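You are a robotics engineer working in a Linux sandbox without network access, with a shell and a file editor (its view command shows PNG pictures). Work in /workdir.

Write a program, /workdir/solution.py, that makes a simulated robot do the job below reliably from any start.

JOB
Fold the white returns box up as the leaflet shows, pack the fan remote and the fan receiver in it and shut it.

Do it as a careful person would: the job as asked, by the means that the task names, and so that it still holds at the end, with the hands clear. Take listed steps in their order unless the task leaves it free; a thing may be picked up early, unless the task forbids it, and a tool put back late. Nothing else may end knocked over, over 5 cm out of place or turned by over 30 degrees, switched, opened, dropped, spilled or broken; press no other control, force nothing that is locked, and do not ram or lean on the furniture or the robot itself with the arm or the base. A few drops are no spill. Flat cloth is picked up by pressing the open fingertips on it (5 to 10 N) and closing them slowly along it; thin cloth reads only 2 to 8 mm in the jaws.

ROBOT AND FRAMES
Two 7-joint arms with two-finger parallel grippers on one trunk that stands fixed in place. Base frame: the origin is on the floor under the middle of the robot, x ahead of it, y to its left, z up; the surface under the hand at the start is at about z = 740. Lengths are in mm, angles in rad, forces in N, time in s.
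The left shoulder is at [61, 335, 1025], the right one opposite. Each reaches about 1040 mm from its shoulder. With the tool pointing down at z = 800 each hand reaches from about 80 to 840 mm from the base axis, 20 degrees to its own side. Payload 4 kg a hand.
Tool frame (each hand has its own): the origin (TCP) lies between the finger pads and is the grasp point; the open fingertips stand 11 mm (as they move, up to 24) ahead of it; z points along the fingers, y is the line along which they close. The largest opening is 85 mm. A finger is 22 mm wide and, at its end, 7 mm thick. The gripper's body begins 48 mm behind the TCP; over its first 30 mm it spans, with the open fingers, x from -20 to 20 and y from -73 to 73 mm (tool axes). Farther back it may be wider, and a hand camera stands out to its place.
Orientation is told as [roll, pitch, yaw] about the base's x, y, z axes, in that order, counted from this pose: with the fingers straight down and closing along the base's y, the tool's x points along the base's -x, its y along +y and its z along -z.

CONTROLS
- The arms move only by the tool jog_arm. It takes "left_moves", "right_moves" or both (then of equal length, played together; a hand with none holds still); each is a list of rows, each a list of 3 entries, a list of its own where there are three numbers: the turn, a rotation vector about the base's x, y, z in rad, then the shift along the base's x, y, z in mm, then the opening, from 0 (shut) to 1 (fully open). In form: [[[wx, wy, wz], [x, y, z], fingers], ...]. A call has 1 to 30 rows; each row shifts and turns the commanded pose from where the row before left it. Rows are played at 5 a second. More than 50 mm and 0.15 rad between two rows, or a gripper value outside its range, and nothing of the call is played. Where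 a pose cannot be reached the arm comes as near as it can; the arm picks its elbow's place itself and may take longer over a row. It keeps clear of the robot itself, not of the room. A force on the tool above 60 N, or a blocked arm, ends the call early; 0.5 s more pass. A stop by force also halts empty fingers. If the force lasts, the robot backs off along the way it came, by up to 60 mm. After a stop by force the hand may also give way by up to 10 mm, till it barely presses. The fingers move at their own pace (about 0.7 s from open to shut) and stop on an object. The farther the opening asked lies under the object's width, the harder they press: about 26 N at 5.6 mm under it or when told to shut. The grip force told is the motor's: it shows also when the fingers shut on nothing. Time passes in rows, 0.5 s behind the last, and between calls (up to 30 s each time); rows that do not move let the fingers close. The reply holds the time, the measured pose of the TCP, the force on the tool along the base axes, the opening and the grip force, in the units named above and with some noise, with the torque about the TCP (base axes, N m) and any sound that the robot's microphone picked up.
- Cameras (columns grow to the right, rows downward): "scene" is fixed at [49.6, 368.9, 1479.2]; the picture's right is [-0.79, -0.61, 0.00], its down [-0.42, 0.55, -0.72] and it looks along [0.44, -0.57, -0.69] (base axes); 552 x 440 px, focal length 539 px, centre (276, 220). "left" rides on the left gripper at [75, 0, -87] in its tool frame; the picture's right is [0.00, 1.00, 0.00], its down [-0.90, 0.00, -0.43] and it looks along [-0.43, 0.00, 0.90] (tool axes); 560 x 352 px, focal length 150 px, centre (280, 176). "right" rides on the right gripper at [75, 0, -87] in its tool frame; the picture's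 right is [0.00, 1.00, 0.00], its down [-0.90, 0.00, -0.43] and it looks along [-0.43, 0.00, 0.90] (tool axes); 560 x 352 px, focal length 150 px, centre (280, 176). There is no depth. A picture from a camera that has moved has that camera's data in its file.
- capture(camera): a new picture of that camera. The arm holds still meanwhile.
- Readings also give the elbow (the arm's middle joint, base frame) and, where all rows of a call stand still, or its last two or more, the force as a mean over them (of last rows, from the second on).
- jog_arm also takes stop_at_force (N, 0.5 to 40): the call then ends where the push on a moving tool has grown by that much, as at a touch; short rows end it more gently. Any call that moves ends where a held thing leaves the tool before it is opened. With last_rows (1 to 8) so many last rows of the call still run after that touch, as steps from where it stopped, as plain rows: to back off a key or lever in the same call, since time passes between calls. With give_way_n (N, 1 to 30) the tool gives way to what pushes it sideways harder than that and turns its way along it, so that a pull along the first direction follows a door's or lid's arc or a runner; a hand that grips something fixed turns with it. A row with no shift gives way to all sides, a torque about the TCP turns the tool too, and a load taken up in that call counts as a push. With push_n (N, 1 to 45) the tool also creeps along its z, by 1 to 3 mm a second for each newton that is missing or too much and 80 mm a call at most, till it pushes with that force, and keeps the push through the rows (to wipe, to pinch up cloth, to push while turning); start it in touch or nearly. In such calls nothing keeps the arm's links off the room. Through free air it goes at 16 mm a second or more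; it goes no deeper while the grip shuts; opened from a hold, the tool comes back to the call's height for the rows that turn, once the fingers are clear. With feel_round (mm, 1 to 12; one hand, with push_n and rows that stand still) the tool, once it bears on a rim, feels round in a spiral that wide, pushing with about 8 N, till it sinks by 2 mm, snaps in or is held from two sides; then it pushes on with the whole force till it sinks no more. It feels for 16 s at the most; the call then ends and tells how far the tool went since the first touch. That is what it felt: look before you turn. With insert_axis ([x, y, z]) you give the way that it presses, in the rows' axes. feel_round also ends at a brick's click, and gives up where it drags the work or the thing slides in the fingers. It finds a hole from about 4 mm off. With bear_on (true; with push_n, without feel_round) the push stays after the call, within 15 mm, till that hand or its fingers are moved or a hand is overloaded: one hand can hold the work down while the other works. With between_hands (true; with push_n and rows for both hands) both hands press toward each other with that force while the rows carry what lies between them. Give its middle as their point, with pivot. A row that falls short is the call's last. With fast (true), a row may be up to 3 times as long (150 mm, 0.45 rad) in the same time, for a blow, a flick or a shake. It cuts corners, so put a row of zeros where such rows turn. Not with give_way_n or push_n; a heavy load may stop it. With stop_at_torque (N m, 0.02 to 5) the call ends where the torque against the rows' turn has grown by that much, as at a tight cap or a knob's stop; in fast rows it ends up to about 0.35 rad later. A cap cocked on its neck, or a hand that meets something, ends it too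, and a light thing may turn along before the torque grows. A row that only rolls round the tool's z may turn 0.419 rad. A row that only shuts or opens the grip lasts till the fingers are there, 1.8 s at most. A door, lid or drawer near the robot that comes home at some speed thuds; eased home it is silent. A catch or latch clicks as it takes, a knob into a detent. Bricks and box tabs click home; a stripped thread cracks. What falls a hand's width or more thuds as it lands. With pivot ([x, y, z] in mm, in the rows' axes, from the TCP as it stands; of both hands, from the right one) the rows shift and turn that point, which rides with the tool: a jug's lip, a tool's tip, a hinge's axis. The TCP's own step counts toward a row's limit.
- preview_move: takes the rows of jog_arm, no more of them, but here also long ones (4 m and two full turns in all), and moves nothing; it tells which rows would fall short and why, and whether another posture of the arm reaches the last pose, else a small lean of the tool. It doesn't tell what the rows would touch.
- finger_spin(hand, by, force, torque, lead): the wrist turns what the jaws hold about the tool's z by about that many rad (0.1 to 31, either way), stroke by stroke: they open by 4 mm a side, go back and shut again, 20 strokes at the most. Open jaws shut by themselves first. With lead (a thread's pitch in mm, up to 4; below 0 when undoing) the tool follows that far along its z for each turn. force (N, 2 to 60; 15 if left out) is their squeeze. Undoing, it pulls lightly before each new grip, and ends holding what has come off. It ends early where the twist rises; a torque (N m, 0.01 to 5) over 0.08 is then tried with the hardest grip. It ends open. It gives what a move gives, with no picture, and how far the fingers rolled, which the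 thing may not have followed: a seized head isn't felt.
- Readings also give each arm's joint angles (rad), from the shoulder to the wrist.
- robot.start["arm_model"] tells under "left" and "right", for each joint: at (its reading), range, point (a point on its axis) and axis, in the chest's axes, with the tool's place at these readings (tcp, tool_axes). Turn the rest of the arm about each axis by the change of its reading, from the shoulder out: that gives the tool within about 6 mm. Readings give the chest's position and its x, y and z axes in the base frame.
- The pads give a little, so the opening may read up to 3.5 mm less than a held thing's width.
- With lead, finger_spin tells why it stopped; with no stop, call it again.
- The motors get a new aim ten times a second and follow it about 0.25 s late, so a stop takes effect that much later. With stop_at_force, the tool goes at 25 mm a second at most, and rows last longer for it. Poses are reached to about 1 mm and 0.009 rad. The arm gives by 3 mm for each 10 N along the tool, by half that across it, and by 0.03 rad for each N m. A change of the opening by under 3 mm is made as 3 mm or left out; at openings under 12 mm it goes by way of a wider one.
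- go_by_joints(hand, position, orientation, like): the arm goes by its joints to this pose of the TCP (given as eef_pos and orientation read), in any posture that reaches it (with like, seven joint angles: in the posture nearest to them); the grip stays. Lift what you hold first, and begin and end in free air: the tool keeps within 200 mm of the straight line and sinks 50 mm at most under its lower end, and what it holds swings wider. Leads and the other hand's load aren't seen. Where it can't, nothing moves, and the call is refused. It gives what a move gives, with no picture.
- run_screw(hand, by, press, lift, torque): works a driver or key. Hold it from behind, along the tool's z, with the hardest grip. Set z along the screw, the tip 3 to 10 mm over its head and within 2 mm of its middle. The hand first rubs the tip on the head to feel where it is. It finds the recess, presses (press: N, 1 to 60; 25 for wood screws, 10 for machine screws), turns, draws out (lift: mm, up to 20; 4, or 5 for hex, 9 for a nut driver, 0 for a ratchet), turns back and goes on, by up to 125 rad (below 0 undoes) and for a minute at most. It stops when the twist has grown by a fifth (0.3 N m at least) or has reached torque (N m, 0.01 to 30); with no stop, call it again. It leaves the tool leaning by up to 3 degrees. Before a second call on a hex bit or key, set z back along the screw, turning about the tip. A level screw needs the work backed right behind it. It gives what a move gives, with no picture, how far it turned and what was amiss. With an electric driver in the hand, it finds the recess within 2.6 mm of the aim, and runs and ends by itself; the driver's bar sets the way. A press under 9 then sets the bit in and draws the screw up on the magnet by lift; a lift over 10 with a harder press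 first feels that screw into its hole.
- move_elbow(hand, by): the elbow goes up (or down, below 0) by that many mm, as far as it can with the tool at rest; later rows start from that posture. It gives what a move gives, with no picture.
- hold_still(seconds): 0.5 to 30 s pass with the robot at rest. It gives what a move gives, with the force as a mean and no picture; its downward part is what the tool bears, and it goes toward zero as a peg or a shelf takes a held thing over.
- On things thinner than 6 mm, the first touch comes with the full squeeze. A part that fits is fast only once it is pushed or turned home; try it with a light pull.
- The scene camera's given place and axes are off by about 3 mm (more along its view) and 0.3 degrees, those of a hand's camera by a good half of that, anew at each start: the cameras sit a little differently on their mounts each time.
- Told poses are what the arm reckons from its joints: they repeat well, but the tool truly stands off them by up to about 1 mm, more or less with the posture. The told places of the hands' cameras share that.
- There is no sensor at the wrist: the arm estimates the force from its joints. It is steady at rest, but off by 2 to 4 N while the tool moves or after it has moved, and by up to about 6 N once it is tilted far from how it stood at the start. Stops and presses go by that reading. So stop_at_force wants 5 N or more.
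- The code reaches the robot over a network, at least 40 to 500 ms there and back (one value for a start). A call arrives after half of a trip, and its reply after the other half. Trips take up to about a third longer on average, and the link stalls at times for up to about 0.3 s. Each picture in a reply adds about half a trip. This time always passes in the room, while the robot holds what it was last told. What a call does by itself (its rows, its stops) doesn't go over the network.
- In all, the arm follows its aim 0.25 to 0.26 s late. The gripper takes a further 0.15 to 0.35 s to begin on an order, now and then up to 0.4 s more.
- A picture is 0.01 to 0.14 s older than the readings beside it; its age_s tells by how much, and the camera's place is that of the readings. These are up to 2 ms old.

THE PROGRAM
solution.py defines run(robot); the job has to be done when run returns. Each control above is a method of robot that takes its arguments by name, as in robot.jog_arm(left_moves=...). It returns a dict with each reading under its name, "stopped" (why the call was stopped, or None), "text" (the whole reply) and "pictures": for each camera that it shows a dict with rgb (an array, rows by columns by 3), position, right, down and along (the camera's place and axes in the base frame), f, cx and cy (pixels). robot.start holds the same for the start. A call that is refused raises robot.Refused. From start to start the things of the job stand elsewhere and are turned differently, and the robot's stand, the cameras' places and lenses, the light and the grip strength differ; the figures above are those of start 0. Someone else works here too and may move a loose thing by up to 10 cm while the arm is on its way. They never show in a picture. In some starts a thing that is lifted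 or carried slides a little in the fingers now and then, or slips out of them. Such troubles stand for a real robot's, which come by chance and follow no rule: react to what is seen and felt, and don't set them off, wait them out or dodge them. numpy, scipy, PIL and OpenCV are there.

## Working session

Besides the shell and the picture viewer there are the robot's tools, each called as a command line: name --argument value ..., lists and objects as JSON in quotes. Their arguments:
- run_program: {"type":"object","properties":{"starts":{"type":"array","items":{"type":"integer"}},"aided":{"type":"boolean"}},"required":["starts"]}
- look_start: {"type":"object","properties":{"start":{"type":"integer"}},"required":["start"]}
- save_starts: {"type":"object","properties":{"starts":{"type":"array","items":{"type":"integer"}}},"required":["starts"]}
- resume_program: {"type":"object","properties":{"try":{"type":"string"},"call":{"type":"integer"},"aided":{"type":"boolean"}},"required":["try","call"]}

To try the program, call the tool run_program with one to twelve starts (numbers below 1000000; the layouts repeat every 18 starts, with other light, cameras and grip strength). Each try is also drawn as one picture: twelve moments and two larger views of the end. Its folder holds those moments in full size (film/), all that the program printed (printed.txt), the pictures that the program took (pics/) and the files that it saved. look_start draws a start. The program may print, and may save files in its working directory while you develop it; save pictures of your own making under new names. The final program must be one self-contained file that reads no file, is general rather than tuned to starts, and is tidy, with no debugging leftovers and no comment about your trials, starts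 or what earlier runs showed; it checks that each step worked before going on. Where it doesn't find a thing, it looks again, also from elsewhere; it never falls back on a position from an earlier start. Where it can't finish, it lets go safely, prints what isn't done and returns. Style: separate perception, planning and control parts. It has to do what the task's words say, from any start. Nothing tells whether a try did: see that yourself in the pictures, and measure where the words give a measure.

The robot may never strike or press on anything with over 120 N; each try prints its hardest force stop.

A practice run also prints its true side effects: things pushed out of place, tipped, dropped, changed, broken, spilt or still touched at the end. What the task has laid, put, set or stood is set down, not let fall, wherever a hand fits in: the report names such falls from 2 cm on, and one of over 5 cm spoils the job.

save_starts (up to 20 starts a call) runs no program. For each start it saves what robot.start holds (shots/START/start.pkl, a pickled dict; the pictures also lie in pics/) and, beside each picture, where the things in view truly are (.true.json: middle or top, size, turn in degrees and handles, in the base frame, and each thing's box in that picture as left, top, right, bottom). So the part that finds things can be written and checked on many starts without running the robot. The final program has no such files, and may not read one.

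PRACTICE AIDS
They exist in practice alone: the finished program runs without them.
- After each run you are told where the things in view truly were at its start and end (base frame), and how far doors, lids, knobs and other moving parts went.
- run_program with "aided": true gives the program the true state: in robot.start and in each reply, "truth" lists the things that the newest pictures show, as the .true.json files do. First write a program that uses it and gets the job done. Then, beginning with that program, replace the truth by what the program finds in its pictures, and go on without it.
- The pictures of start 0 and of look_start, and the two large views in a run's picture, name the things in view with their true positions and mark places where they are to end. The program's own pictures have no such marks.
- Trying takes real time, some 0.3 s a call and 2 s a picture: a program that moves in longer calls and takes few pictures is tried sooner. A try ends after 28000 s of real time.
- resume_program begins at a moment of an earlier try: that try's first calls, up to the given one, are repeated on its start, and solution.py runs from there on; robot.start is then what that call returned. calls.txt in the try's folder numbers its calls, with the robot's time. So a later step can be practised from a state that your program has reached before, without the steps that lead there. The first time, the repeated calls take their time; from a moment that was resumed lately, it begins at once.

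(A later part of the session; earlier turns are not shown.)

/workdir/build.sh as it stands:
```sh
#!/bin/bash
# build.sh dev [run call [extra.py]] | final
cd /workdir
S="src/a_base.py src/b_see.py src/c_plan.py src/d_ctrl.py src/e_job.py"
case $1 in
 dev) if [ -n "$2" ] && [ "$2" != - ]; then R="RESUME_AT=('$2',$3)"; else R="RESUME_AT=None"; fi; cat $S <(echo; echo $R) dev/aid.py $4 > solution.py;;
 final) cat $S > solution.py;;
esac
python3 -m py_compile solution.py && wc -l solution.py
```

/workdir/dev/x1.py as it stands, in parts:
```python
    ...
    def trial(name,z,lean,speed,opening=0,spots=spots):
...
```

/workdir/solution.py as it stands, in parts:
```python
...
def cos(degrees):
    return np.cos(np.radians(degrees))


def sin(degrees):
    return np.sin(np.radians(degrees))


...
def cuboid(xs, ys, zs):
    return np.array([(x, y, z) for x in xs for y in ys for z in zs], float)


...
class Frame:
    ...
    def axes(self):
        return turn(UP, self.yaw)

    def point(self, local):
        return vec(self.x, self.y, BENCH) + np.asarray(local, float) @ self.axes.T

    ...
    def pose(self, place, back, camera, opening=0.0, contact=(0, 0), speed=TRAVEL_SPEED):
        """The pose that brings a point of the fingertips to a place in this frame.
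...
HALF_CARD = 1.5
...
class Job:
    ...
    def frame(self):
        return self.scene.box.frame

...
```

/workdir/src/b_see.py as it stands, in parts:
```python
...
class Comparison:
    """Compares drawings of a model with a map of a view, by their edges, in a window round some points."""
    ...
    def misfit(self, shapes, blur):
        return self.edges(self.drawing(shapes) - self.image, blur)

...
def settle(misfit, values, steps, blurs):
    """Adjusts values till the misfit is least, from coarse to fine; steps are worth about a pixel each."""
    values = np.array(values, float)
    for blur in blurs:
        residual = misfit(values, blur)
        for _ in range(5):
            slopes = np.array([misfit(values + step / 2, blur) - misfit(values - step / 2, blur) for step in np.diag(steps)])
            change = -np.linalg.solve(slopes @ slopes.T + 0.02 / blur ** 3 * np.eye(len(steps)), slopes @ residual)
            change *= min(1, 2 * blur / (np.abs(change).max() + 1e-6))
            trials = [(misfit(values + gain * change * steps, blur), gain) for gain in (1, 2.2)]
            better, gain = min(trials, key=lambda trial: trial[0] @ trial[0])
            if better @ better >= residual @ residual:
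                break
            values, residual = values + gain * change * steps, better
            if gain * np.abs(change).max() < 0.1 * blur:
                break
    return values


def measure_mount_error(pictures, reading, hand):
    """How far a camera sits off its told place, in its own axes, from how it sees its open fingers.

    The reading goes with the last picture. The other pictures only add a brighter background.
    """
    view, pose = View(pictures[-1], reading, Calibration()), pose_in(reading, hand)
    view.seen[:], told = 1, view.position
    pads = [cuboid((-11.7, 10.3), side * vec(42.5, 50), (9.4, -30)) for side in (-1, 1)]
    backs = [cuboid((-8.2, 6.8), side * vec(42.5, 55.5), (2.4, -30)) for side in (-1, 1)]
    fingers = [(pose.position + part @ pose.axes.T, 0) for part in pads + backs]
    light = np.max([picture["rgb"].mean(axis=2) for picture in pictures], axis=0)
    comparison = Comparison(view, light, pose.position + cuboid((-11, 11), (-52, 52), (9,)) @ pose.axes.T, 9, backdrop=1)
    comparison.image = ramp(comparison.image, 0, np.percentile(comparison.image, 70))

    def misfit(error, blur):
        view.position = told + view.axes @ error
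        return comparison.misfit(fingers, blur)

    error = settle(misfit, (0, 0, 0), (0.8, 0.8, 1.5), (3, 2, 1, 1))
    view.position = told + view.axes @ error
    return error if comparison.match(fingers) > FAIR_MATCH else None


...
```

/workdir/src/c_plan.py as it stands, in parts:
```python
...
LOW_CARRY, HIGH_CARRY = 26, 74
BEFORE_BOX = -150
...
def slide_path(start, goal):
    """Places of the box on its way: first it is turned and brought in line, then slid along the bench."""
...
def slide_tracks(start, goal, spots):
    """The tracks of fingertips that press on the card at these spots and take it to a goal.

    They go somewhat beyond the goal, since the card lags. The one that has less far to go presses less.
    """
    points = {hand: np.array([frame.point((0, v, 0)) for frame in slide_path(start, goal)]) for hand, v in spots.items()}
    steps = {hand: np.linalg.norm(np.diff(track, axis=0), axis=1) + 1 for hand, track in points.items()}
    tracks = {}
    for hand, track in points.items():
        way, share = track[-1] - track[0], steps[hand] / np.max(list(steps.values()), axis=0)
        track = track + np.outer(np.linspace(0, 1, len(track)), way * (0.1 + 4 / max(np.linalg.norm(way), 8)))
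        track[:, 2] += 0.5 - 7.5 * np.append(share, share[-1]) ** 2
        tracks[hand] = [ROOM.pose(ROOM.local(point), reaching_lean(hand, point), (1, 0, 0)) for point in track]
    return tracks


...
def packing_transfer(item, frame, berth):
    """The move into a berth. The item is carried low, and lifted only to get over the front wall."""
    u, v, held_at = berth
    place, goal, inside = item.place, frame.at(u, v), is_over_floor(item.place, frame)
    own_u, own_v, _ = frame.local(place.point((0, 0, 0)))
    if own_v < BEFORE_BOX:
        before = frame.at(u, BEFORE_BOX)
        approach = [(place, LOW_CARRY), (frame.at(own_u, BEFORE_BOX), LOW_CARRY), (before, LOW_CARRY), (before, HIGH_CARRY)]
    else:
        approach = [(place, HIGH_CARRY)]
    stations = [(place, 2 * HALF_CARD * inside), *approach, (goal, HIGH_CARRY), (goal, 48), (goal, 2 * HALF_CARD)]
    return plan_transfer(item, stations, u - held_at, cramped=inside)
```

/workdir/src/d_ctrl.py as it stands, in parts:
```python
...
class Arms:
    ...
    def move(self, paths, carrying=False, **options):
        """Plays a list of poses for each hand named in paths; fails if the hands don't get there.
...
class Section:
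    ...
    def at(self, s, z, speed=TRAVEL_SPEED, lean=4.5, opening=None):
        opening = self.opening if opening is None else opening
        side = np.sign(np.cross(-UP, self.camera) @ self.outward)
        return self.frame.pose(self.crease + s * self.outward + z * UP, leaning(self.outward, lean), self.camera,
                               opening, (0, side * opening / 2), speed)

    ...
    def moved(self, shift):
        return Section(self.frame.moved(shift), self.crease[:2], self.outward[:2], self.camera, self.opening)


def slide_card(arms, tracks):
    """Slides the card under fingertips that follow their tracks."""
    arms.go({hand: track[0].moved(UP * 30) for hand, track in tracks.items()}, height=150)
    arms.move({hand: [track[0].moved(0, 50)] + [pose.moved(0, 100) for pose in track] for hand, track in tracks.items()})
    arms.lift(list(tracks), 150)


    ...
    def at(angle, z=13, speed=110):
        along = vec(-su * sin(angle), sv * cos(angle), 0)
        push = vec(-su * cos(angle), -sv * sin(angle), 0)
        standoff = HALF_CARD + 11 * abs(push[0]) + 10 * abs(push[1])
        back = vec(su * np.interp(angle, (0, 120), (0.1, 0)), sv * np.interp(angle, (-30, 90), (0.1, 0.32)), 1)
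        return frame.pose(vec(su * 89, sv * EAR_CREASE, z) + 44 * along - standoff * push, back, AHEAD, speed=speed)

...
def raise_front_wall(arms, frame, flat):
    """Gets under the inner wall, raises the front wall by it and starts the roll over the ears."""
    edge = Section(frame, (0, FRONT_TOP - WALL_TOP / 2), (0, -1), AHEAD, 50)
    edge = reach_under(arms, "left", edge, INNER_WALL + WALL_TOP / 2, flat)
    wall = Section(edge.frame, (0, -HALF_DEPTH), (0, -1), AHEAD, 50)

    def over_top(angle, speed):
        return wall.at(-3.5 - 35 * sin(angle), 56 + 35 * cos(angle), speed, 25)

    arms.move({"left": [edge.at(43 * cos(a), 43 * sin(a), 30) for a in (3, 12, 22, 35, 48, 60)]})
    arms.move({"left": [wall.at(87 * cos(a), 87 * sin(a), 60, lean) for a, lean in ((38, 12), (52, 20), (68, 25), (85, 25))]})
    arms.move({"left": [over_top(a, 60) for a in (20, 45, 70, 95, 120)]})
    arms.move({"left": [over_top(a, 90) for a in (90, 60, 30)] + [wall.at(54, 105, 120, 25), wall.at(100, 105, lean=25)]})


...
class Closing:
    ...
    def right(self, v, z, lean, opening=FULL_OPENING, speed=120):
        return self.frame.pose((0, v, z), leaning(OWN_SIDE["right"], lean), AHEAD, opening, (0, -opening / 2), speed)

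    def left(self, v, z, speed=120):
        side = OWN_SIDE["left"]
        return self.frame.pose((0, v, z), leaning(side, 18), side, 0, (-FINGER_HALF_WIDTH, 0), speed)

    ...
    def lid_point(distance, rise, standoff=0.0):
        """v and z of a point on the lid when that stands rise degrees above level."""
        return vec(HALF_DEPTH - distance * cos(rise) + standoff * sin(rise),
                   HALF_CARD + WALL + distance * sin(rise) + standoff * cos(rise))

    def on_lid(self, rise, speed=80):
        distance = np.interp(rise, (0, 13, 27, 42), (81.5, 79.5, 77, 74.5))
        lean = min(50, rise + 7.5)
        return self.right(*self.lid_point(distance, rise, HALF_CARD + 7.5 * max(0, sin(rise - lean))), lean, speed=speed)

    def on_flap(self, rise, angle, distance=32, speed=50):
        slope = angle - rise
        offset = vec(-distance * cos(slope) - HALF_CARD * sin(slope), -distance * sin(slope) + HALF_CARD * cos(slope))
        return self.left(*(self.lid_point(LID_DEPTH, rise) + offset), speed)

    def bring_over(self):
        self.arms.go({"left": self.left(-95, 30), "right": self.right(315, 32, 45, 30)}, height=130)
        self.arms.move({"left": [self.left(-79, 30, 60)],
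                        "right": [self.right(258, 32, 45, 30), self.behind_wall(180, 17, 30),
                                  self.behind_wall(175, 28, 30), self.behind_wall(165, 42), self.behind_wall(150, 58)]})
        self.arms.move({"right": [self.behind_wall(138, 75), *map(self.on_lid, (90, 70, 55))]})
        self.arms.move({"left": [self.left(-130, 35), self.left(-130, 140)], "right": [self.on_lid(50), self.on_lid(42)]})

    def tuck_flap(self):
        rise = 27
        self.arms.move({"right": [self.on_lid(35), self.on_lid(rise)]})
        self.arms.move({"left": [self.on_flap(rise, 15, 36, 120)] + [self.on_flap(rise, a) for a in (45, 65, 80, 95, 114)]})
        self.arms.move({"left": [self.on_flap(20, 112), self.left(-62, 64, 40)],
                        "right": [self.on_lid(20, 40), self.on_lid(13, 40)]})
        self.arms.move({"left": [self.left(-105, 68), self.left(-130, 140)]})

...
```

```bash
cd /workdir && grep -v "^   #.* go $" runs/049_start19/log.txt | sed -n '18,48p' | cut -c1-150;  awk '/STEP shut  try0/,0' runs/049_start19/log.txt | cut -c1-150
```

```text
   [3] box 481.9 14.1 180.9 m0.73 BW=25 | err -0.2 -0.3 -0.1 FFE+88 NFE+89 (0.7s)
   [4] item fan remote w45 marks6 m0.72 (571 279 -0) | err -0.9 0.3 -0.4
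   [5] item fan receiver w50 marks1 m0.02 (567 68 355) | err 106.5 6.8 -0.8
   [5] item fan receiver w50 marks0 m0.28 (463 71 179) | err 3.4 10.2 3.0
   [5] item fan receiver w18 marks0 m0.44 (460 64 187) | err 0.5 2.6 10.8
   [6] item fan receiver w50 marks1 m0.13 (432 16 270) | err -28.1 -45.0 -86.1
   [6] item fan receiver w50 marks0 m0.34 (456 38 182) | err -4.4 -22.6 6.1
   [6] item fan receiver w18 marks0 m0.66 (458 59 187) | err -2.1 -1.7 11.3
   [7] item fan receiver w50 marks1 m0.01 (569 74 179) | err 108.6 12.9 3.4
   [7] item fan receiver w50 marks0 m0.38 (442 73 188) | err -18.5 12.1 11.6
   [7] item fan receiver w18 marks0 m0.61 (460 62 187) | err 0.0 0.7 11.2
   #212 t452 lower 
   #213 t454 lay_flat 
   #214 t455 lift 
  -> False
STEP pack fan receiver try2 #214 t455
   [8] box 481.8 14.6 180.9 m0.74 BW=25 | err -0.1 0.0 -0.1 FFE+88 NFE+89 (0.6s)
   [9] item fan remote w45 marks6 m0.72 (571 279 -0) | err -1.0 0.3 -0.4
   [10] item fan receiver w50 marks1 m0.02 (564 50 184) | err 104.4 5.5 3.7
   [10] item fan receiver w50 marks0 m0.71 (460 45 180) | err -0.0 1.2 0.3
   [10] item fan receiver w18 marks0 m0.43 (457 61 180) | err -2.7 16.7 0.4
  -> True
STEP pack fan remote try0 #221 t465
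   [11] item fan remote w45 marks6 m0.72 (571 279 -0) | err -0.8 0.4 -0.4
   [12] item fan remote w45 marks6 m0.70 (572 279 -1) | err -0.3 0.4 -0.6
   #226 t477 pick_up 
   #227 t478 lower 
   #228 t480 set_opening 
   #229 t483 carry 
   #230 t485 set_opening 
  failed: injected drop
STEP shut  try0 #269 t562
   #270 t570 go 
   #271 t573 bring_over BW=54 LID=8
   #272 t575 bring_over BW=90 LID=32 FBE=90 NBE=90
   #273 t578 bring_over LID=44
   #274 t579 tuck_flap LID=58
   #275 t582 tuck_flap BW=85 LID=69 FLAP=105
   #276 t583 tuck_flap BW=88 LID=78 FLAP=102
   #277 t585 tuck_flap FLAP=95
   #278 t586 press_shut LID=92 FLAP=88
   #280 t598 let_go 
   #282 t605 go 
   [24] box 481.7 -32.8 180.5 m0.67 BW=90 LID=90 FLAP=88 | err -2.2 -0.7 -0.2 NFE+89 (6.2s)
  -> False
STEP shut  try1 #283 t605
   #284 t615 go 
   #285 t618 bring_over 
   #286 t621 bring_over 
   #287 t623 bring_over 
   #288 t624 tuck_flap 
   #289 t627 tuck_flap 
   #290 t628 tuck_flap 
   #291 t630 tuck_flap 
   #292 t631 press_shut 
   #294 t647 let_go 
   #296 t654 go 
   [25] box 481.8 -32.6 180.7 m0.67 BW=91 LID=91 FLAP=88 | err -2.2 -1.3 -0.2 BW+3 NFE+89 (5.8s)
  -> True
```

```bash
cd /workdir && cp -r src src_049 && ./build.sh final && python3 - <<'EOF'
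import ast,re,collections
s=open('solution.py').read(); t=ast.parse(s)
words=collections.Counter(re.findall(r'[A-Za-z_][A-Za-z_0-9]*',s))
defs=[]
for n in ast.walk(t):
    if isinstance(n,(ast.FunctionDef,ast.ClassDef)): defs.append(n.name)
    elif isinstance(n,ast.Name) and isinstance(n.ctx,ast.Store): defs.append(n.id)
    elif isinstance(n,ast.Attribute) and isinstance(n.ctx,ast.Store): defs.append(n.attr)
    elif isinstance(n,ast.alias): defs.append(n.asname or n.name)
    elif isinstance(n,ast.arg): defs.append(n.arg)
print('once:',sorted({d for d in defs if words[d]<2}))
for n in ast.walk(t):
    if isinstance(n,ast.FunctionDef):
        loads={x.id for x in ast.walk(n) if isinstance(x,ast.Name) and isinstance(x.ctx,ast.Load)}
        un=[x.id for x in ast.walk(n) if isinstance(x,ast.Name) and isinstance(x.ctx,ast.Store) and x.id not in loads and x.id!='_']
        un+=[a.arg for a in n.args.args if a.arg not in loads and a.arg!='self']
        if un: print(n.name,un)
for i,l in enumerate(s.split('\n'),1):
    if len(l)>120: print(i,len(l),l.strip()[:100])
print(re.findall(r'.*(?:truth|open\(|pickle|start \d|trial).*',s))
EOF
cat dev/mock.py | head -30
```

```text
1656 solution.py
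once: []
clear_work_place ['attempt']
lay_ready ['attempt']
front_wall ['attempt']
back_wall ['attempt']
464 125 slopes = np.array([misfit(values + step / 2, blur) - misfit(values - step / 2, blur) for step in np.
488 121 comparison = Comparison(view, light, pose.position + cuboid((-11, 11), (-52, 52), (9,)) @ pose.axes.
767 121 points = {hand: np.array([frame.point((0, v, 0)) for frame in slide_path(start, goal)]) for hand, v 
857 124 approach = [(place, LOW_CARRY), (frame.at(own_u, BEFORE_BOX), LOW_CARRY), (before, LOW_CARRY), (befo
1045 121 arms.move({hand: [track[0].moved(0, 50)] + [pose.moved(0, 100) for pose in track] for hand, track in
1155 126 arms.move({"left": [wall.at(87 * cos(a), 87 * sin(a), 60, lean) for a, lean in ((38, 12), (52, 20), 
1157 122 arms.move({"left": [over_top(a, 90) for a in (90, 60, 30)] + [wall.at(54, 105, 120, 25), wall.at(100
1244 121 return self.right(*self.lid_point(distance, rise, HALF_CARD + 7.5 * max(0, sin(rise - lean))), lean,
1257 122 self.arms.move({"left": [self.left(-130, 35), self.left(-130, 140)], "right": [self.on_lid(50), self
1262 124 self.arms.move({"left": [self.on_flap(rise, 15, 36, 120)] + [self.on_flap(rise, a) for a in (45, 65,
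['            trials = [(misfit(values + gain * change * steps, blur), gain) for gain in (1, 2.2)]', '            better, gain = min(trials, key=lambda trial: trial[0] @ trial[0])']
"""kinematic dry run: perfect robot, vision returns the guess; reports IK margins and time"""
import sys,pickle,numpy as np,types
sys.path.insert(0,'/workdir'); sys.path.insert(0,'/workdir/dev')
from tr import truth,start
from lib0 import Kin
from scipy.spatial.transform import Rotation as Rot
src=''.join(open(f'/workdir/src/{n}.py').read() for n in('a_base','b_see','c_plan','d_ctrl','e_job'))
def dry(i,verbose=False):
    M=types.ModuleType('m'); sys.modules['m']=M; exec(compile(src,'sol','exec'),M.__dict__)
    st=start(i); T=truth(i)
    kin={h:Kin(st,h) for h in M.HANDS}; worst={}
    class R:
        class Refused(Exception): pass
        start=st
        def __init__(s):
            s.p={h:np.array(st[h+'_eef_pos'],float) for h in M.HANDS}; s.R={h:Rot.from_euler('xyz',st[h+'_orientation']).as_matrix()@np.diag([-1.,1,-1]) for h in M.HANDS}
            s.w={h:85. for h in M.HANDS}; s.t=0; s.n=0; s.pics=0; s.step=''
        def rep(s):
            s.n+=1; r={'time':s.t,'stopped':None,'text':'heard: click','pictures':{'left':None,'right':None,'scene':None}}
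            for h in M.HANDS:
                r[h+'_eef_pos']=list(s.p[h]); r[h+'_orientation']=list(Rot.from_matrix(s.R[h]@np.diag([-1.,1,-1])).as_euler('xyz')); r[h+'_width']=s.w[h]; r[h+'_ft_force']=[0,0,30]; r[h+'_joint angles']=st[h+'_joint angles']
            return r
        def jog_arm(s,left_moves=None,right_moves=None,**k):
            assert not(left_moves and right_moves) or len(left_moves)==len(right_moves)
            for h,rows in(('left',left_moves),('right',right_moves)):
                for w,d,g in rows or []:
                    assert np.linalg.norm(w)<=.15 and np.linalg.norm(d)<=50 and 0<=g<=1,(w,d,g)
                    s.p[h]=s.p[h]+d; s.R[h]=Rot.from_rotvec(w).as_matrix()@s.R[h]; s.w[h]=g*85
                    if round(g*85) in(42,37): s.w[h]+=8
                if rows:
```

```bash
cd /workdir && python3 - <<'EOF'
def sub(p,pairs):
    s=open(p).read()
    for a,b in pairs:
        assert s.count(a)==1,(p,a)
        s=s.replace(a,b)
    open(p,'w').write(s)
sub('src/b_see.py',[
("""            slopes = np.array([misfit(values + step / 2, blur) - misfit(values - step / 2, blur) for step in np.diag(steps)])
""","""            slopes = np.array([misfit(values + step / 2, blur) - misfit(values - step / 2, blur)
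                               for step in np.diag(steps)])
"""),
("""            trials = [(misfit(values + gain * change * steps, blur), gain) for gain in (1, 2.2)]
            better, gain = min(trials, key=lambda trial: trial[0] @ trial[0])
""","""            strides = [(misfit(values + gain * change * steps, blur), gain) for gain in (1, 2.2)]
            better, gain = min(strides, key=lambda stride: stride[0] @ stride[0])
"""),
("""    comparison = Comparison(view, light, pose.position + cuboid((-11, 11), (-52, 52), (9,)) @ pose.axes.T, 9, backdrop=1)
""","""    tips = pose.position + cuboid((-11, 11), (-52, 52), (9,)) @ pose.axes.T
    comparison = Comparison(view, light, tips, 9, backdrop=1)
""")])
sub('src/c_plan.py',[
("""    points = {hand: np.array([frame.point((0, v, 0)) for frame in slide_path(start, goal)]) for hand, v in spots.items()}
""","""    path = slide_path(start, goal)
    points = {hand: np.array([frame.point((0, v, 0)) for frame in path]) for hand, v in spots.items()}
"""),
("""        before = frame.at(u, BEFORE_BOX)
        approach = [(place, LOW_CARRY), (frame.at(own_u, BEFORE_BOX), LOW_CARRY), (before, LOW_CARRY), (before, HIGH_CARRY)]
""","""        beside, before = frame.at(own_u, BEFORE_BOX), frame.at(u, BEFORE_BOX)
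        approach = [(place, LOW_CARRY), (beside, LOW_CARRY), (before, LOW_CARRY), (before, HIGH_CARRY)]
""")])
sub('src/d_ctrl.py',[
("""    arms.move({hand: [track[0].moved(0, 50)] + [pose.moved(0, 100) for pose in track] for hand, track in tracks.items()})
""","""    arms.move({hand: [track[0].moved(0, 50)] + [pose.moved(0, 100) for pose in track]
               for hand, track in tracks.items()})
"""),
("""    arms.move({"left": [wall.at(87 * cos(a), 87 * sin(a), 60, lean) for a, lean in ((38, 12), (52, 20), (68, 25), (85, 25))]})
""","""    arms.move({"left": [wall.at(87 * cos(a), 87 * sin(a), 60, lean)
                        for a, lean in ((38, 12), (52, 20), (68, 25), (85, 25))]})
"""),
("""    arms.move({"left": [over_top(a, 90) for a in (90, 60, 30)] + [wall.at(54, 105, 120, 25), wall.at(100, 105, lean=25)]})
""","""    arms.move({"left": [over_top(a, 90) for a in (90, 60, 30)]
               + [wall.at(54, 105, 120, 25), wall.at(100, 105, lean=25)]})
"""),
("""        return self.right(*self.lid_point(distance, rise, HALF_CARD + 7.5 * max(0, sin(rise - lean))), lean, speed=speed)
""","""        standoff = HALF_CARD + 7.5 * max(0, sin(rise - lean))
        return self.right(*self.lid_point(distance, rise, standoff), lean, speed=speed)
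"""),
("""        self.arms.move({"left": [self.left(-130, 35), self.left(-130, 140)], "right": [self.on_lid(50), self.on_lid(42)]})
""","""        self.arms.move({"left": [self.left(-130, 35), self.left(-130, 140)],
                        "right": [self.on_lid(50), self.on_lid(42)]})
"""),
("""        self.arms.move({"left": [self.on_flap(rise, 15, 36, 120)] + [self.on_flap(rise, a) for a in (45, 65, 80, 95, 114)]})
""","""        self.arms.move({"left": [self.on_flap(rise, 15, 36, 120)]
                        + [self.on_flap(rise, a) for a in (45, 65, 80, 95, 114)]})
""")])
EOF
./build.sh final && awk 'length>120' solution.py; timeout 500 python3 dev/mock.py 3 2>&1 | tail -8; md5sum solution.py
```

```text
1665 solution.py
                                    ~~~^^^^^^^^^^^^^^^^^^^^
  File "/workdir/dev/mock.py", line 51, in dry
    try: job.carry_out(*step)
         ~~~~~~~~~~~~~^^^^^^^
  File "sol", line 1449, in carry_out
  File "sol", line 1651, in shut
  File "sol", line 654, in shows_contents
AttributeError: 'NoneType' object has no attribute 'blue'
4aa745298484da3faeaf1dabdf7537ab  solution.py
```

```bash
cd /workdir && sed -i "s|^    st=start(i); T=truth(i)|    st=start(i); T=truth(i); M.shows_contents=lambda *a: False|" dev/mock.py && timeout 500 python3 dev/mock.py 3 2>&1 | tail -4 | cut -c1-300; cp -r src src_050
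```

```text
pack the fan receiver 37
pack the fan remote 28
shut the lid 41
3 t 510 calls 229 pics 42 work Frame(x=419.5849916887905, y=10, yaw=180) [(('ear', 'left'), (np.float64(0.11), 'go', array([291., 114., 777.]), array([ 0.74,  0.52,  0.  ,  2.42, -0.09,  0.07, -0.65]))), (('inner_wall', 'left'), (np.float64(0.0), 'lock_front_wall', array([433.,  83., 752.]), array([
```

run_program --starts '[100,101,102,103,104,105,106,107,108,109]'

```text
start 100: the program ran to its end; ended at 487 s after 233 calls; force stops 0; side effects: none; picture: runs/050_start100/film.png
truly, at the start (base frame, mm): white returns box middle [480.0, -197.0, 741.0], turned 142.0 degrees; fan remote middle [516.0, 171.0, 748.0], turned 85.0 degrees; white returns box inside top [479.0, -198.0, 743.0], turned 142.0 degrees; fan receiver middle [342.0, 135.0, 749.0], turned 45.0 degrees; white returns box left side middle [569.0, -267.0, 741.0], turned to -0.0 degrees (shut 90.0, open 0.0); white returns box left back ear middle [505.0, -347.0, 741.0], turned to 0.0 degrees (shut 90.0, open 0.0); white returns box back wall middle [416.0, -278.0, 741.0], turned to -0.0 degrees (shut 90.0, open 0.0); white returns box left front ear middle [633.0, -187.0, 741.0], turned to -0.0 degrees (shut 90.0, open 0.0); white returns box front wall middle [544.0, -116.0, 741.0], turned to -0.0 degrees (shut 90.0, open 0.0); white returns box wall top middle [563.0, -92.0, 741.0], turned to -0.0 degrees (shut 90.0, open 0.0); white returns box left lid wing middle [433.0, -421.0, 741.0], turned to 0.0 degrees (shut 90.0, open 0.0); white returns box right side middle [392.0, -127.0, 741.0], turned to -0.0 degrees (shut 90.0, open 0.0); white returns box lid middle [355.0, -355.0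, 741.0], turned to 0.0 degrees (shut 90.0, open 0.0); box leaflet middle [787.0, -181.0, 873.0], turned -89.0 degrees; white returns box right back ear middle [328.0, -207.0, 741.0], turned to 0.0 degrees (shut 90.0, open 0.0); white returns box inner wall middle [581.0, -69.0, 741.0], turned to -0.0 degrees (shut 90.0, open 0.0)
truly, at the end (base frame, mm): white returns box wall top middle [479.0, 84.0, 795.0], turned to 84.6 degrees (shut 90.0, open 0.0); white returns box front wall middle [478.0, 88.0, 768.0], turned to 89.5 degrees (shut 90.0, open 0.0); white returns box lid flap middle [479.0, 76.0, 773.0], turned to 87.4 degrees (shut 90.0, open 0.0); white returns box inner wall middle [479.0, 81.0, 769.0], turned to 94.6 degrees (shut 90.0, open 0.0); white returns box back wall middle [485.0, -67.0, 768.0], turned to 87.6 degrees (shut 90.0, open 0.0); white returns box left front ear middle [536.0, 86.0, 768.0], turned to 89.6 degrees (shut 90.0, open 0.0); white returns box lid middle [482.0, 4.0, 795.0], turned to 92.3 degrees (shut 90.0, open 0.0); white returns box right lid wing middle [399.0, 4.0, 774.0], turned to 88.4 degrees (shut 90.0, open 0.0); white returns box right side middle [395.0, 7.0, 768.0], turned to 89.3 degrees (shut 90.0, open 0.0); white returns box left lid wing middle [564.0, 10.0, 774.0], turned to 88.4 degrees (shut 90.0, open 0.0); white returns box left side middle [568.0, 14.0, 768.0], turned to 89.3 degrees (shut 90.0, open 0.0); box leaflet middle [787.0, -181.0, 873.0], turned -89.0 degrees
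truly, parts that move: white returns box left side turns from 90 (shut) to 0 (open) degrees: -0 at the start, -0 to 139.4 on the way, 89.3 at the end; white returns box left back ear turns from 90 (shut) to 0 (open) degrees: 0 at the start, -9.8 to 172 on the way, 89.4 at the end; white returns box back wall turns from 90 (shut) to 0 (open) degrees: -0 at the start, -0 to 90.5 on the way, 87.6 at the end; white returns box left front ear turns from 90 (shut) to 0 (open) degrees: -0 at the start, -9.8 to 172 on the way, 89.6 at the end; white returns box front wall turns from 90 (shut) to 0 (open) degrees: -0 at the start, -0 to 90.5 on the way, 89.5 at the end; white returns box wall top turns from 90 (shut) to 0 (open) degrees: -0 at the start, -0.1 to 85.7 on the way, 84.6 at the end; white returns box left lid wing turns from 90 (shut) to 0 (open) degrees: 0 at the start, 0 to 163.9 on the way, 88.4 at the end; white returns box right side turns from 90 (shut) to 0 (open) degrees: -0 at the start, -0 to 140.5 on the way, 89.3 at the end
The box is folded, packed and shut.

start 101: the program ran to its end; ended at 559 s after 244 calls; force stops 0; side effects: none; picture: runs/050_start101/film.png
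truly, at the start (base frame, mm): white returns box middle [447.0, -336.0, 741.0], turned 179.0 degrees; fan remote middle [427.0, -89.0, 748.0], turned -52.0 degrees; white returns box inside top [447.0, -338.0, 743.0], turned 179.0 degrees; fan receiver middle [623.0, -18.0, 749.0], turned -42.0 degrees; white returns box left lid wing middle [544.0, -543.0, 741.0], turned to 0.0 degrees (shut 90.0, open 0.0); white returns box lid middle [442.0, -537.0, 741.0], turned to 0.0 degrees (shut 90.0, open 0.0); white returns box left back ear middle [557.0, -441.0, 741.0], turned to 0.0 degrees (shut 90.0, open 0.0); white returns box lid flap middle [440.0, -631.0, 741.0], turned to 0.0 degrees (shut 90.0, open 0.0); white returns box back wall middle [444.0, -439.0, 741.0], turned to -0.0 degrees (shut 90.0, open 0.0); white returns box right lid wing middle [340.0, -538.0, 741.0], turned to 0.0 degrees (shut 90.0, open 0.0); white returns box left side middle [560.0, -339.0, 741.0], turned to -0.0 degrees (shut 90.0, open 0.0); white returns box right back ear middle [331.0, -436.0, 741.0], turned to 0.0 degrees (shut 90.0, open 0.0); white returns box right side middle [334.0, -333.0, 741.0], turned to -0.0 degrees (shut 90.0, open 0.0); box leaflet middle [825.0, -376.0, 873.0], turned -87.0 degrees; white returns box left front ear middle [562.0, -236.0, 741.0], turned to -0.0 degrees (shut 90.0, open 0.0); white returns box front wall middle [449.0, -233.0, 741.0], turned to -0.0 degrees (shut 90.0, open 0.0)
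truly, at the end (base frame, mm): white returns box wall top middle [472.0, 85.0, 795.0], turned to 84.0 degrees (shut 90.0, open 0.0); white returns box front wall middle [472.0, 89.0, 768.0], turned to 89.5 degrees (shut 90.0, open 0.0); white returns box lid flap middle [473.0, 77.0, 772.0], turned to 87.6 degrees (shut 90.0, open 0.0); white returns box inner wall middle [473.0, 82.0, 769.0], turned to 95.2 degrees (shut 90.0, open 0.0); white returns box back wall middle [478.0, -66.0, 768.0], turned to 88.1 degrees (shut 90.0, open 0.0); white returns box left front ear middle [530.0, 87.0, 768.0], turned to 89.6 degrees (shut 90.0, open 0.0); white returns box lid middle [475.0, 5.0, 794.0], turned to 92.2 degrees (shut 90.0, open 0.0); white returns box right lid wing middle [393.0, 5.0, 774.0], turned to 90.2 degrees (shut 90.0, open 0.0); white returns box right side middle [388.0, 9.0, 768.0], turned to 89.3 degrees (shut 90.0, open 0.0); white returns box left lid wing middle [558.0, 12.0, 774.0], turned to 88.9 degrees (shut 90.0, open 0.0); white returns box left side middle [562.0, 15.0, 768.0], turned to 89.3 degrees (shut 90.0, open 0.0); box leaflet middle [825.0, -376.0, 873.0], turned -87.0 degrees
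truly, parts that move: white returns box left lid wing turns from 90 (shut) to 0 (open) degrees: 0 at the start, 0 to 162.7 on the way, 88.9 at the end; white returns box lid turns from 90 (shut) to 0 (open) degrees: 0 at the start, 0 to 92.2 on the way, 92.2 at the end; white returns box left back ear turns from 90 (shut) to 0 (open) degrees: 0 at the start, -8 to 172 on the way, 89.5 at the end; white returns box lid flap turns from 90 (shut) to 0 (open) degrees: 0 at the start, 0 to 105.1 on the way, 87.6 at the end; white returns box back wall turns from 90 (shut) to 0 (open) degrees: -0 at the start, -0 to 90.5 on the way, 88.1 at the end; white returns box right lid wing turns from 90 (shut) to 0 (open) degrees: 0 at the start, 0 to 164.7 on the way, 90.2 at the end; white returns box left side turns from 90 (shut) to 0 (open) degrees: -0 at the start, -0 to 138.5 on the way, 89.3 at the end; white returns box right back ear turns from 90 (shut) to 0 (open) degrees: 0 at the start, -11.6 to 172 on the way, 89.5 at the end
The box is folded, packed and shut.

start 102: the program ran to its end; ended at 507 s after 226 calls; force stops 0; side effects: none; picture: runs/050_start102/film.png
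truly, at the start (base frame, mm): white returns box middle [418.0, -147.0, 741.0], turned -167.0 degrees; fan remote middle [609.0, 110.0, 748.0], turned 41.0 degrees; white returns box inside top [418.0, -149.0, 743.0], turned -167.0 degrees; fan receiver middle [407.0, 244.0, 749.0], turned -124.0 degrees; white returns box back wall middle [441.0, -248.0, 741.0], turned to -0.0 degrees (shut 90.0, open 0.0); white returns box left back ear middle [551.0, -222.0, 741.0], turned to 0.0 degrees (shut 90.0, open 0.0); white returns box lid middle [463.0, -344.0, 741.0], turned to 0.0 degrees (shut 90.0, open 0.0); white returns box left lid wing middle [563.0, -324.0, 741.0], turned to 0.0 degrees (shut 90.0, open 0.0); white returns box left side middle [528.0, -122.0, 741.0], turned to -0.0 degrees (shut 90.0, open 0.0); white returns box right back ear middle [331.0, -273.0, 741.0], turned to 0.0 degrees (shut 90.0, open 0.0); box leaflet middle [736.0, -259.0, 873.0], turned -106.0 degrees; white returns box right lid wing middle [364.0, -370.0, 741.0], turned to 0.0 degrees (shut 90.0, open 0.0); white returns box lid flap middle [484.0, -435.0, 741.0], turned to 0.0 degrees (shut 90.0, open 0.0); white returns box right side middle [307.0, -173.0, 741.0], turned to -0.0 degrees (shut 90.0, open 0.0); white returns box left front ear middle [505.0, -22.0, 741.0], turned to -0.0 degrees (shut 90.0, open 0.0); white returns box front wall middle [394.0, -47.0, 741.0], turned to -0.0 degrees (shut 90.0, open 0.0)
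truly, at the end (base frame, mm): white returns box wall top middle [432.0, 81.0, 795.0], turned to 83.6 degrees (shut 90.0, open 0.0); white returns box front wall middle [432.0, 85.0, 768.0], turned to 89.5 degrees (shut 90.0, open 0.0); white returns box lid flap middle [433.0, 73.0, 773.0], turned to 87.4 degrees (shut 90.0, open 0.0); white returns box inner wall middle [433.0, 78.0, 769.0], turned to 95.5 degrees (shut 90.0, open 0.0); white returns box back wall middle [442.0, -69.0, 768.0], turned to 87.6 degrees (shut 90.0, open 0.0); white returns box lid middle [438.0, 1.0, 795.0], turned to 92.3 degrees (shut 90.0, open 0.0); white returns box right lid wing middle [356.0, -1.0, 774.0], turned to 90.1 degrees (shut 90.0, open 0.0); white returns box right side middle [351.0, 2.0, 768.0], turned to 89.3 degrees (shut 90.0, open 0.0); white returns box left lid wing middle [519.0, 10.0, 774.0], turned to 89.7 degrees (shut 90.0, open 0.0); white returns box left side middle [524.0, 14.0, 768.0], turned to 89.3 degrees (shut 90.0, open 0.0); box leaflet middle [736.0, -259.0, 873.0], turned -106.0 degrees
truly, parts that move: white returns box back wall turns from 90 (shut) to 0 (open) degrees: -0 at the start, -0 to 90.5 on the way, 87.6 at the end; white returns box left back ear turns from 90 (shut) to 0 (open) degrees: 0 at the start, -10.5 to 172 on the way, 89.4 at the end; white returns box lid turns from 90 (shut) to 0 (open) degrees: 0 at the start, 0 to 92.3 on the way, 92.3 at the end; white returns box left lid wing turns from 90 (shut) to 0 (open) degrees: 0 at the start, 0 to 164.3 on the way, 89.7 at the end; white returns box left side turns from 90 (shut) to 0 (open) degrees: -0 at the start, -0 to 139.7 on the way, 89.3 at the end; white returns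 box right back ear turns from 90 (shut) to 0 (open) degrees: 0 at the start, -14 to 172 on the way, 89.4 at the end; white returns box right lid wing turns from 90 (shut) to 0 (open) degrees: 0 at the start, 0 to 165.3 on the way, 90.1 at the end; white returns box lid flap turns from 90 (shut) to 0 (open) degrees: 0 at the start, 0 to 104.7 on the way, 87.4 at the end
The box is folded, packed and shut.

start 103: the program ran to its end; ended at 519 s after 225 calls; force stops 0; side effects: none; picture: runs/050_start103/film.png
truly, at the start (base frame, mm): white returns box middle [430.0, -179.0, 741.0], turned -171.0 degrees; fan remote middle [478.0, 54.0, 748.0], turned -88.0 degrees; white returns box inside top [431.0, -181.0, 743.0], turned -171.0 degrees; fan receiver middle [676.0, 151.0, 749.0], turned -62.0 degrees; white returns box back wall middle [447.0, -281.0, 741.0], turned to -0.0 degrees (shut 90.0, open 0.0); white returns box lid middle [462.0, -378.0, 741.0], turned to 0.0 degrees (shut 90.0, open 0.0); white returns box left back ear middle [558.0, -263.0, 741.0], turned to 0.0 degrees (shut 90.0, open 0.0); white returns box right back ear middle [335.0, -299.0, 741.0], turned to 0.0 degrees (shut 90.0, open 0.0); white returns box left lid wing middle [564.0, -365.0, 741.0], turned to 0.0 degrees (shut 90.0, open 0.0); white returns box right lid wing middle [362.0, -398.0, 741.0], turned to 0.0 degrees (shut 90.0, open 0.0); white returns box left side middle [542.0, -161.0, 741.0], turned to -0.0 degrees (shut 90.0, open 0.0); white returns box lid flap middle [477.0, -470.0, 741.0], turned to 0.0 degrees (shut 90.0, open 0.0); white returns box right side middle [319.0, -197.0, 741.0], turned to -0.0 degrees (shut 90.0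, open 0.0); white returns box front wall middle [414.0, -77.0, 741.0], turned to -0.0 degrees (shut 90.0, open 0.0); white returns box inner wall middle [405.0, -19.0, 741.0], turned to -0.0 degrees (shut 90.0, open 0.0); white returns box wall top middle [409.0, -48.0, 741.0], turned to -0.0 degrees (shut 90.0, open 0.0)
truly, at the end (base frame, mm): white returns box wall top middle [452.0, 85.0, 795.0], turned to 84.1 degrees (shut 90.0, open 0.0); white returns box front wall middle [452.0, 88.0, 768.0], turned to 89.5 degrees (shut 90.0, open 0.0); white returns box lid flap middle [452.0, 77.0, 773.0], turned to 87.9 degrees (shut 90.0, open 0.0); white returns box inner wall middle [452.0, 81.0, 769.0], turned to 95.1 degrees (shut 90.0, open 0.0); white returns box back wall middle [459.0, -66.0, 768.0], turned to 87.9 degrees (shut 90.0, open 0.0); white returns box left front ear middle [509.0, 88.0, 768.0], turned to 89.6 degrees (shut 90.0, open 0.0); white returns box lid middle [456.0, 4.0, 795.0], turned to 91.8 degrees (shut 90.0, open 0.0); white returns box right lid wing middle [374.0, 4.0, 775.0], turned to 90.7 degrees (shut 90.0, open 0.0); white returns box right side middle [369.0, 7.0, 768.0], turned to 89.2 degrees (shut 90.0, open 0.0); white returns box left lid wing middle [538.0, 12.0, 775.0], turned to 89.2 degrees (shut 90.0, open 0.0); white returns box left side middle [542.0, 16.0, 768.0], turned to 89.2 degrees (shut 90.0, open 0.0); box leaflet middle [775.0, -159.0, 873.0], turned -105.0 degrees
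truly, parts that move: white returns box back wall turns from 90 (shut) to 0 (open) degrees: -0 at the start, -0 to 90.5 on the way, 87.9 at the end; white returns box lid turns from 90 (shut) to 0 (open) degrees: 0 at the start, -0.2 to 91.8 on the way, 91.8 at the end; white returns box left back ear turns from 90 (shut) to 0 (open) degrees: 0 at the start, -11.2 to 172 on the way, 89.5 at the end; white returns box right back ear turns from 90 (shut) to 0 (open) degrees: 0 at the start, -12.5 to 172 on the way, 89.5 at the end; white returns box left lid wing turns from 90 (shut) to 0 (open) degrees: 0 at the start, 0 to 162.8 on the way, 89.2 at the end; white returns box right lid wing turns from 90 (shut) to 0 (open) degrees: 0 at the start, 0 to 166.1 on the way, 90.7 at the end; white returns box left side turns from 90 (shut) to 0 (open) degrees: -0 at the start, -0 to 140.1 on the way, 89.2 at the end; white returns box lid flap turns from 90 (shut) to 0 (open) degrees: 0 at the start, 0 to 105.7 on the way, 87.9 at the end
The box is folded, packed and shut.

start 104: the program ran to its end; ended at 589 s after 242 calls; force stops 0; side effects: none; picture: runs/050_start104/film.png
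truly, at the start (base frame, mm): white returns box middle [397.0, -150.0, 741.0], turned 150.0 degrees; fan remote middle [424.0, 126.0, 748.0], turned 82.0 degrees; white returns box inside top [396.0, -152.0, 743.0], turned 150.0 degrees; fan receiver middle [392.0, 251.0, 749.0], turned 134.0 degrees; white returns box left back ear middle [443.0, -296.0, 741.0], turned to 0.0 degrees (shut 90.0, open 0.0); white returns box left lid wing middle [383.0, -379.0, 741.0], turned to 0.0 degrees (shut 90.0, open 0.0); white returns box left side middle [495.0, -207.0, 741.0], turned to -0.0 degrees (shut 90.0, open 0.0); white returns box back wall middle [345.0, -240.0, 741.0], turned to -0.0 degrees (shut 90.0, open 0.0); white returns box lid middle [296.0, -324.0, 741.0], turned to 0.0 degrees (shut 90.0, open 0.0); box leaflet middle [717.0, -151.0, 873.0], turned -75.0 degrees; white returns box left front ear middle [546.0, -118.0, 741.0], turned to -0.0 degrees (shut 90.0, open 0.0); white returns box inner wall middle [479.0, -10.0, 741.0], turned to -0.0 degrees (shut 90.0, open 0.0); white returns box lid flap middle [249.0, -405.0, 741.0], turned to 0.0 degrees (shut 90.0, open 0.0); white returns box front wall middle [449.0, -61.0, 741.0], turned to -0.0 degrees (shut 90.0, open 0.0); white returns box wall top middle [464.0, -35.0, 741.0], turned to -0.0 degrees (shut 90.0, open 0.0); white returns box right back ear middle [248.0, -182.0, 741.0], turned to 0.0 degrees (shut 90.0, open 0.0)
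truly, at the end (base frame, mm): white returns box wall top middle [405.0, 82.0, 795.0], turned to 83.9 degrees (shut 90.0, open 0.0); white returns box front wall middle [405.0, 85.0, 768.0], turned to 89.5 degrees (shut 90.0, open 0.0); white returns box lid flap middle [405.0, 74.0, 773.0], turned to 87.7 degrees (shut 90.0, open 0.0); white returns box inner wall middle [405.0, 78.0, 769.0], turned to 95.3 degrees (shut 90.0, open 0.0); white returns box back wall middle [411.0, -69.0, 768.0], turned to 87.6 degrees (shut 90.0, open 0.0); white returns box left front ear middle [462.0, 84.0, 768.0], turned to 89.6 degrees (shut 90.0, open 0.0); white returns box lid middle [408.0, 1.0, 795.0], turned to 92.0 degrees (shut 90.0, open 0.0); white returns box right lid wing middle [327.0, 1.0, 775.0], turned to 92.2 degrees (shut 90.0, open 0.0); white returns box right side middle [321.0, 4.0, 768.0], turned to 89.2 degrees (shut 90.0, open 0.0); white returns box left lid wing middle [490.0, 8.0, 775.0], turned to 91.5 degrees (shut 90.0, open 0.0); white returns box left side middle [495.0, 12.0, 768.0], turned to 89.2 degrees (shut 90.0, open 0.0); box leaflet middle [717.0, -151.0, 873.0], turned -75.0 degrees
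truly, parts that move: white returns box left back ear turns from 90 (shut) to 0 (open) degrees: 0 at the start, -11 to 172 on the way, 90.1 at the end; white returns box left lid wing turns from 90 (shut) to 0 (open) degrees: 0 at the start, 0 to 165.3 on the way, 91.5 at the end; white returns box left side turns from 90 (shut) to 0 (open) degrees: -0 at the start, -0 to 140 on the way, 89.2 at the end; white returns box back wall turns from 90 (shut) to 0 (open) degrees: -0 at the start, -0 to 90.5 on the way, 87.6 at the end; white returns box lid turns from 90 (shut) to 0 (open) degrees: 0 at the start, -0.1 to 92 on the way, 92 at the end; white returns box left front ear turns from 90 (shut) to 0 (open) degrees: -0 at the start, -11 to 172 on the way, 89.6 at the end; white returns box inner wall turns from 90 (shut) to 0 (open) degrees: -0 at the start, -0.2 to 122.1 on the way, 95.3 at the end; white returns box lid flap turns from 90 (shut) to 0 (open) degrees: 0 at the start, 0 to 105.5 on the way, 87.7 at the end
The box is folded, packed and shut.

start 105: the program ran to its end; ended at 597 s after 236 calls; force stops 0; side effects: none; picture: runs/050_start105/film.png
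truly, at the start (base frame, mm): white returns box middle [444.0, -216.0, 741.0], turned 169.0 degrees; fan remote middle [494.0, 137.0, 748.0], turned -179.0 degrees; white returns box inside top [443.0, -218.0, 743.0], turned 169.0 degrees; fan receiver middle [610.0, 168.0, 749.0], turned 23.0 degrees; white returns box left side middle [555.0, -237.0, 741.0], turned to -0.0 degrees (shut 90.0, open 0.0); white returns box back wall middle [424.0, -318.0, 741.0], turned to -0.0 degrees (shut 90.0, open 0.0); white returns box left back ear middle [535.0, -338.0, 741.0], turned to 0.0 degrees (shut 90.0, open 0.0); white returns box front wall middle [463.0, -115.0, 741.0], turned to -0.0 degrees (shut 90.0, open 0.0); box leaflet middle [744.0, -220.0, 873.0], turned -78.0 degrees; white returns box left front ear middle [574.0, -137.0, 741.0], turned to -0.0 degrees (shut 90.0, open 0.0); white returns box inner wall middle [474.0, -57.0, 741.0], turned to -0.0 degrees (shut 90.0, open 0.0); white returns box wall top middle [469.0, -85.0, 741.0], turned to -0.0 degrees (shut 90.0, open 0.0); white returns box right side middle [333.0, -195.0, 741.0], turned to -0.0 degrees (shut 90.0, open 0.0); white returns box right back ear middle [313.0, -296.0, 741.0], turned to 0.0 degrees (shut 90.0, open 0.0); white returns box lid middle [406.0, -414.0, 741.0], turned to 0.0 degrees (shut 90.0, open 0.0); white returns box left lid wing middle [506.0, -436.0, 741.0], turned to 0.0 degrees (shut 90.0, open 0.0)
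truly, at the end (base frame, mm): white returns box wall top middle [429.0, 75.0, 795.0], turned to 84.3 degrees (shut 90.0, open 0.0); white returns box front wall middle [429.0, 79.0, 768.0], turned to 89.5 degrees (shut 90.0, open 0.0); white returns box inner wall middle [429.0, 71.0, 769.0], turned to 94.9 degrees (shut 90.0, open 0.0); white returns box lid flap middle [429.0, 67.0, 770.0], turned to 86.7 degrees (shut 90.0, open 0.0); white returns box back wall middle [435.0, -76.0, 768.0], turned to 87.7 degrees (shut 90.0, open 0.0); white returns box lid middle [432.0, -5.0, 793.0], turned to 93.1 degrees (shut 90.0, open 0.0); white returns box right lid wing middle [351.0, -5.0, 773.0], turned to 92.2 degrees (shut 90.0, open 0.0); white returns box right side middle [345.0, -1.0, 768.0], turned to 89.4 degrees (shut 90.0, open 0.0); white returns box left lid wing middle [513.0, 1.0, 773.0], turned to 91.0 degrees (shut 90.0, open 0.0); white returns box left side middle [518.0, 5.0, 768.0], turned to 89.4 degrees (shut 90.0, open 0.0); box leaflet middle [744.0, -220.0, 873.0], turned -78.0 degrees
truly, parts that move: white returns box left side turns from 90 (shut) to 0 (open) degrees: -0 at the start, -0 to 139.8 on the way, 89.4 at the end; white returns box back wall turns from 90 (shut) to 0 (open) degrees: -0 at the start, -0 to 90.5 on the way, 87.7 at the end; white returns box left back ear turns from 90 (shut) to 0 (open) degrees: 0 at the start, -10.8 to 172 on the way, 89.5 at the end; white returns box front wall turns from 90 (shut) to 0 (open) degrees: -0 at the start, -0 to 90.6 on the way, 89.5 at the end; white returns box left front ear turns from 90 (shut) to 0 (open) degrees: -0 at the start, -10.8 to 172 on the way, 89.6 at the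 end; white returns box inner wall turns from 90 (shut) to 0 (open) degrees: -0 at the start, -0 to 123.5 on the way, 94.9 at the end; white returns box wall top turns from 90 (shut) to 0 (open) degrees: -0 at the start, -0 to 85.6 on the way, 84.3 at the end; white returns box right side turns from 90 (shut) to 0 (open) degrees: -0 at the start, -0 to 141.1 on the way, 89.4 at the end
The box is folded, packed and shut.

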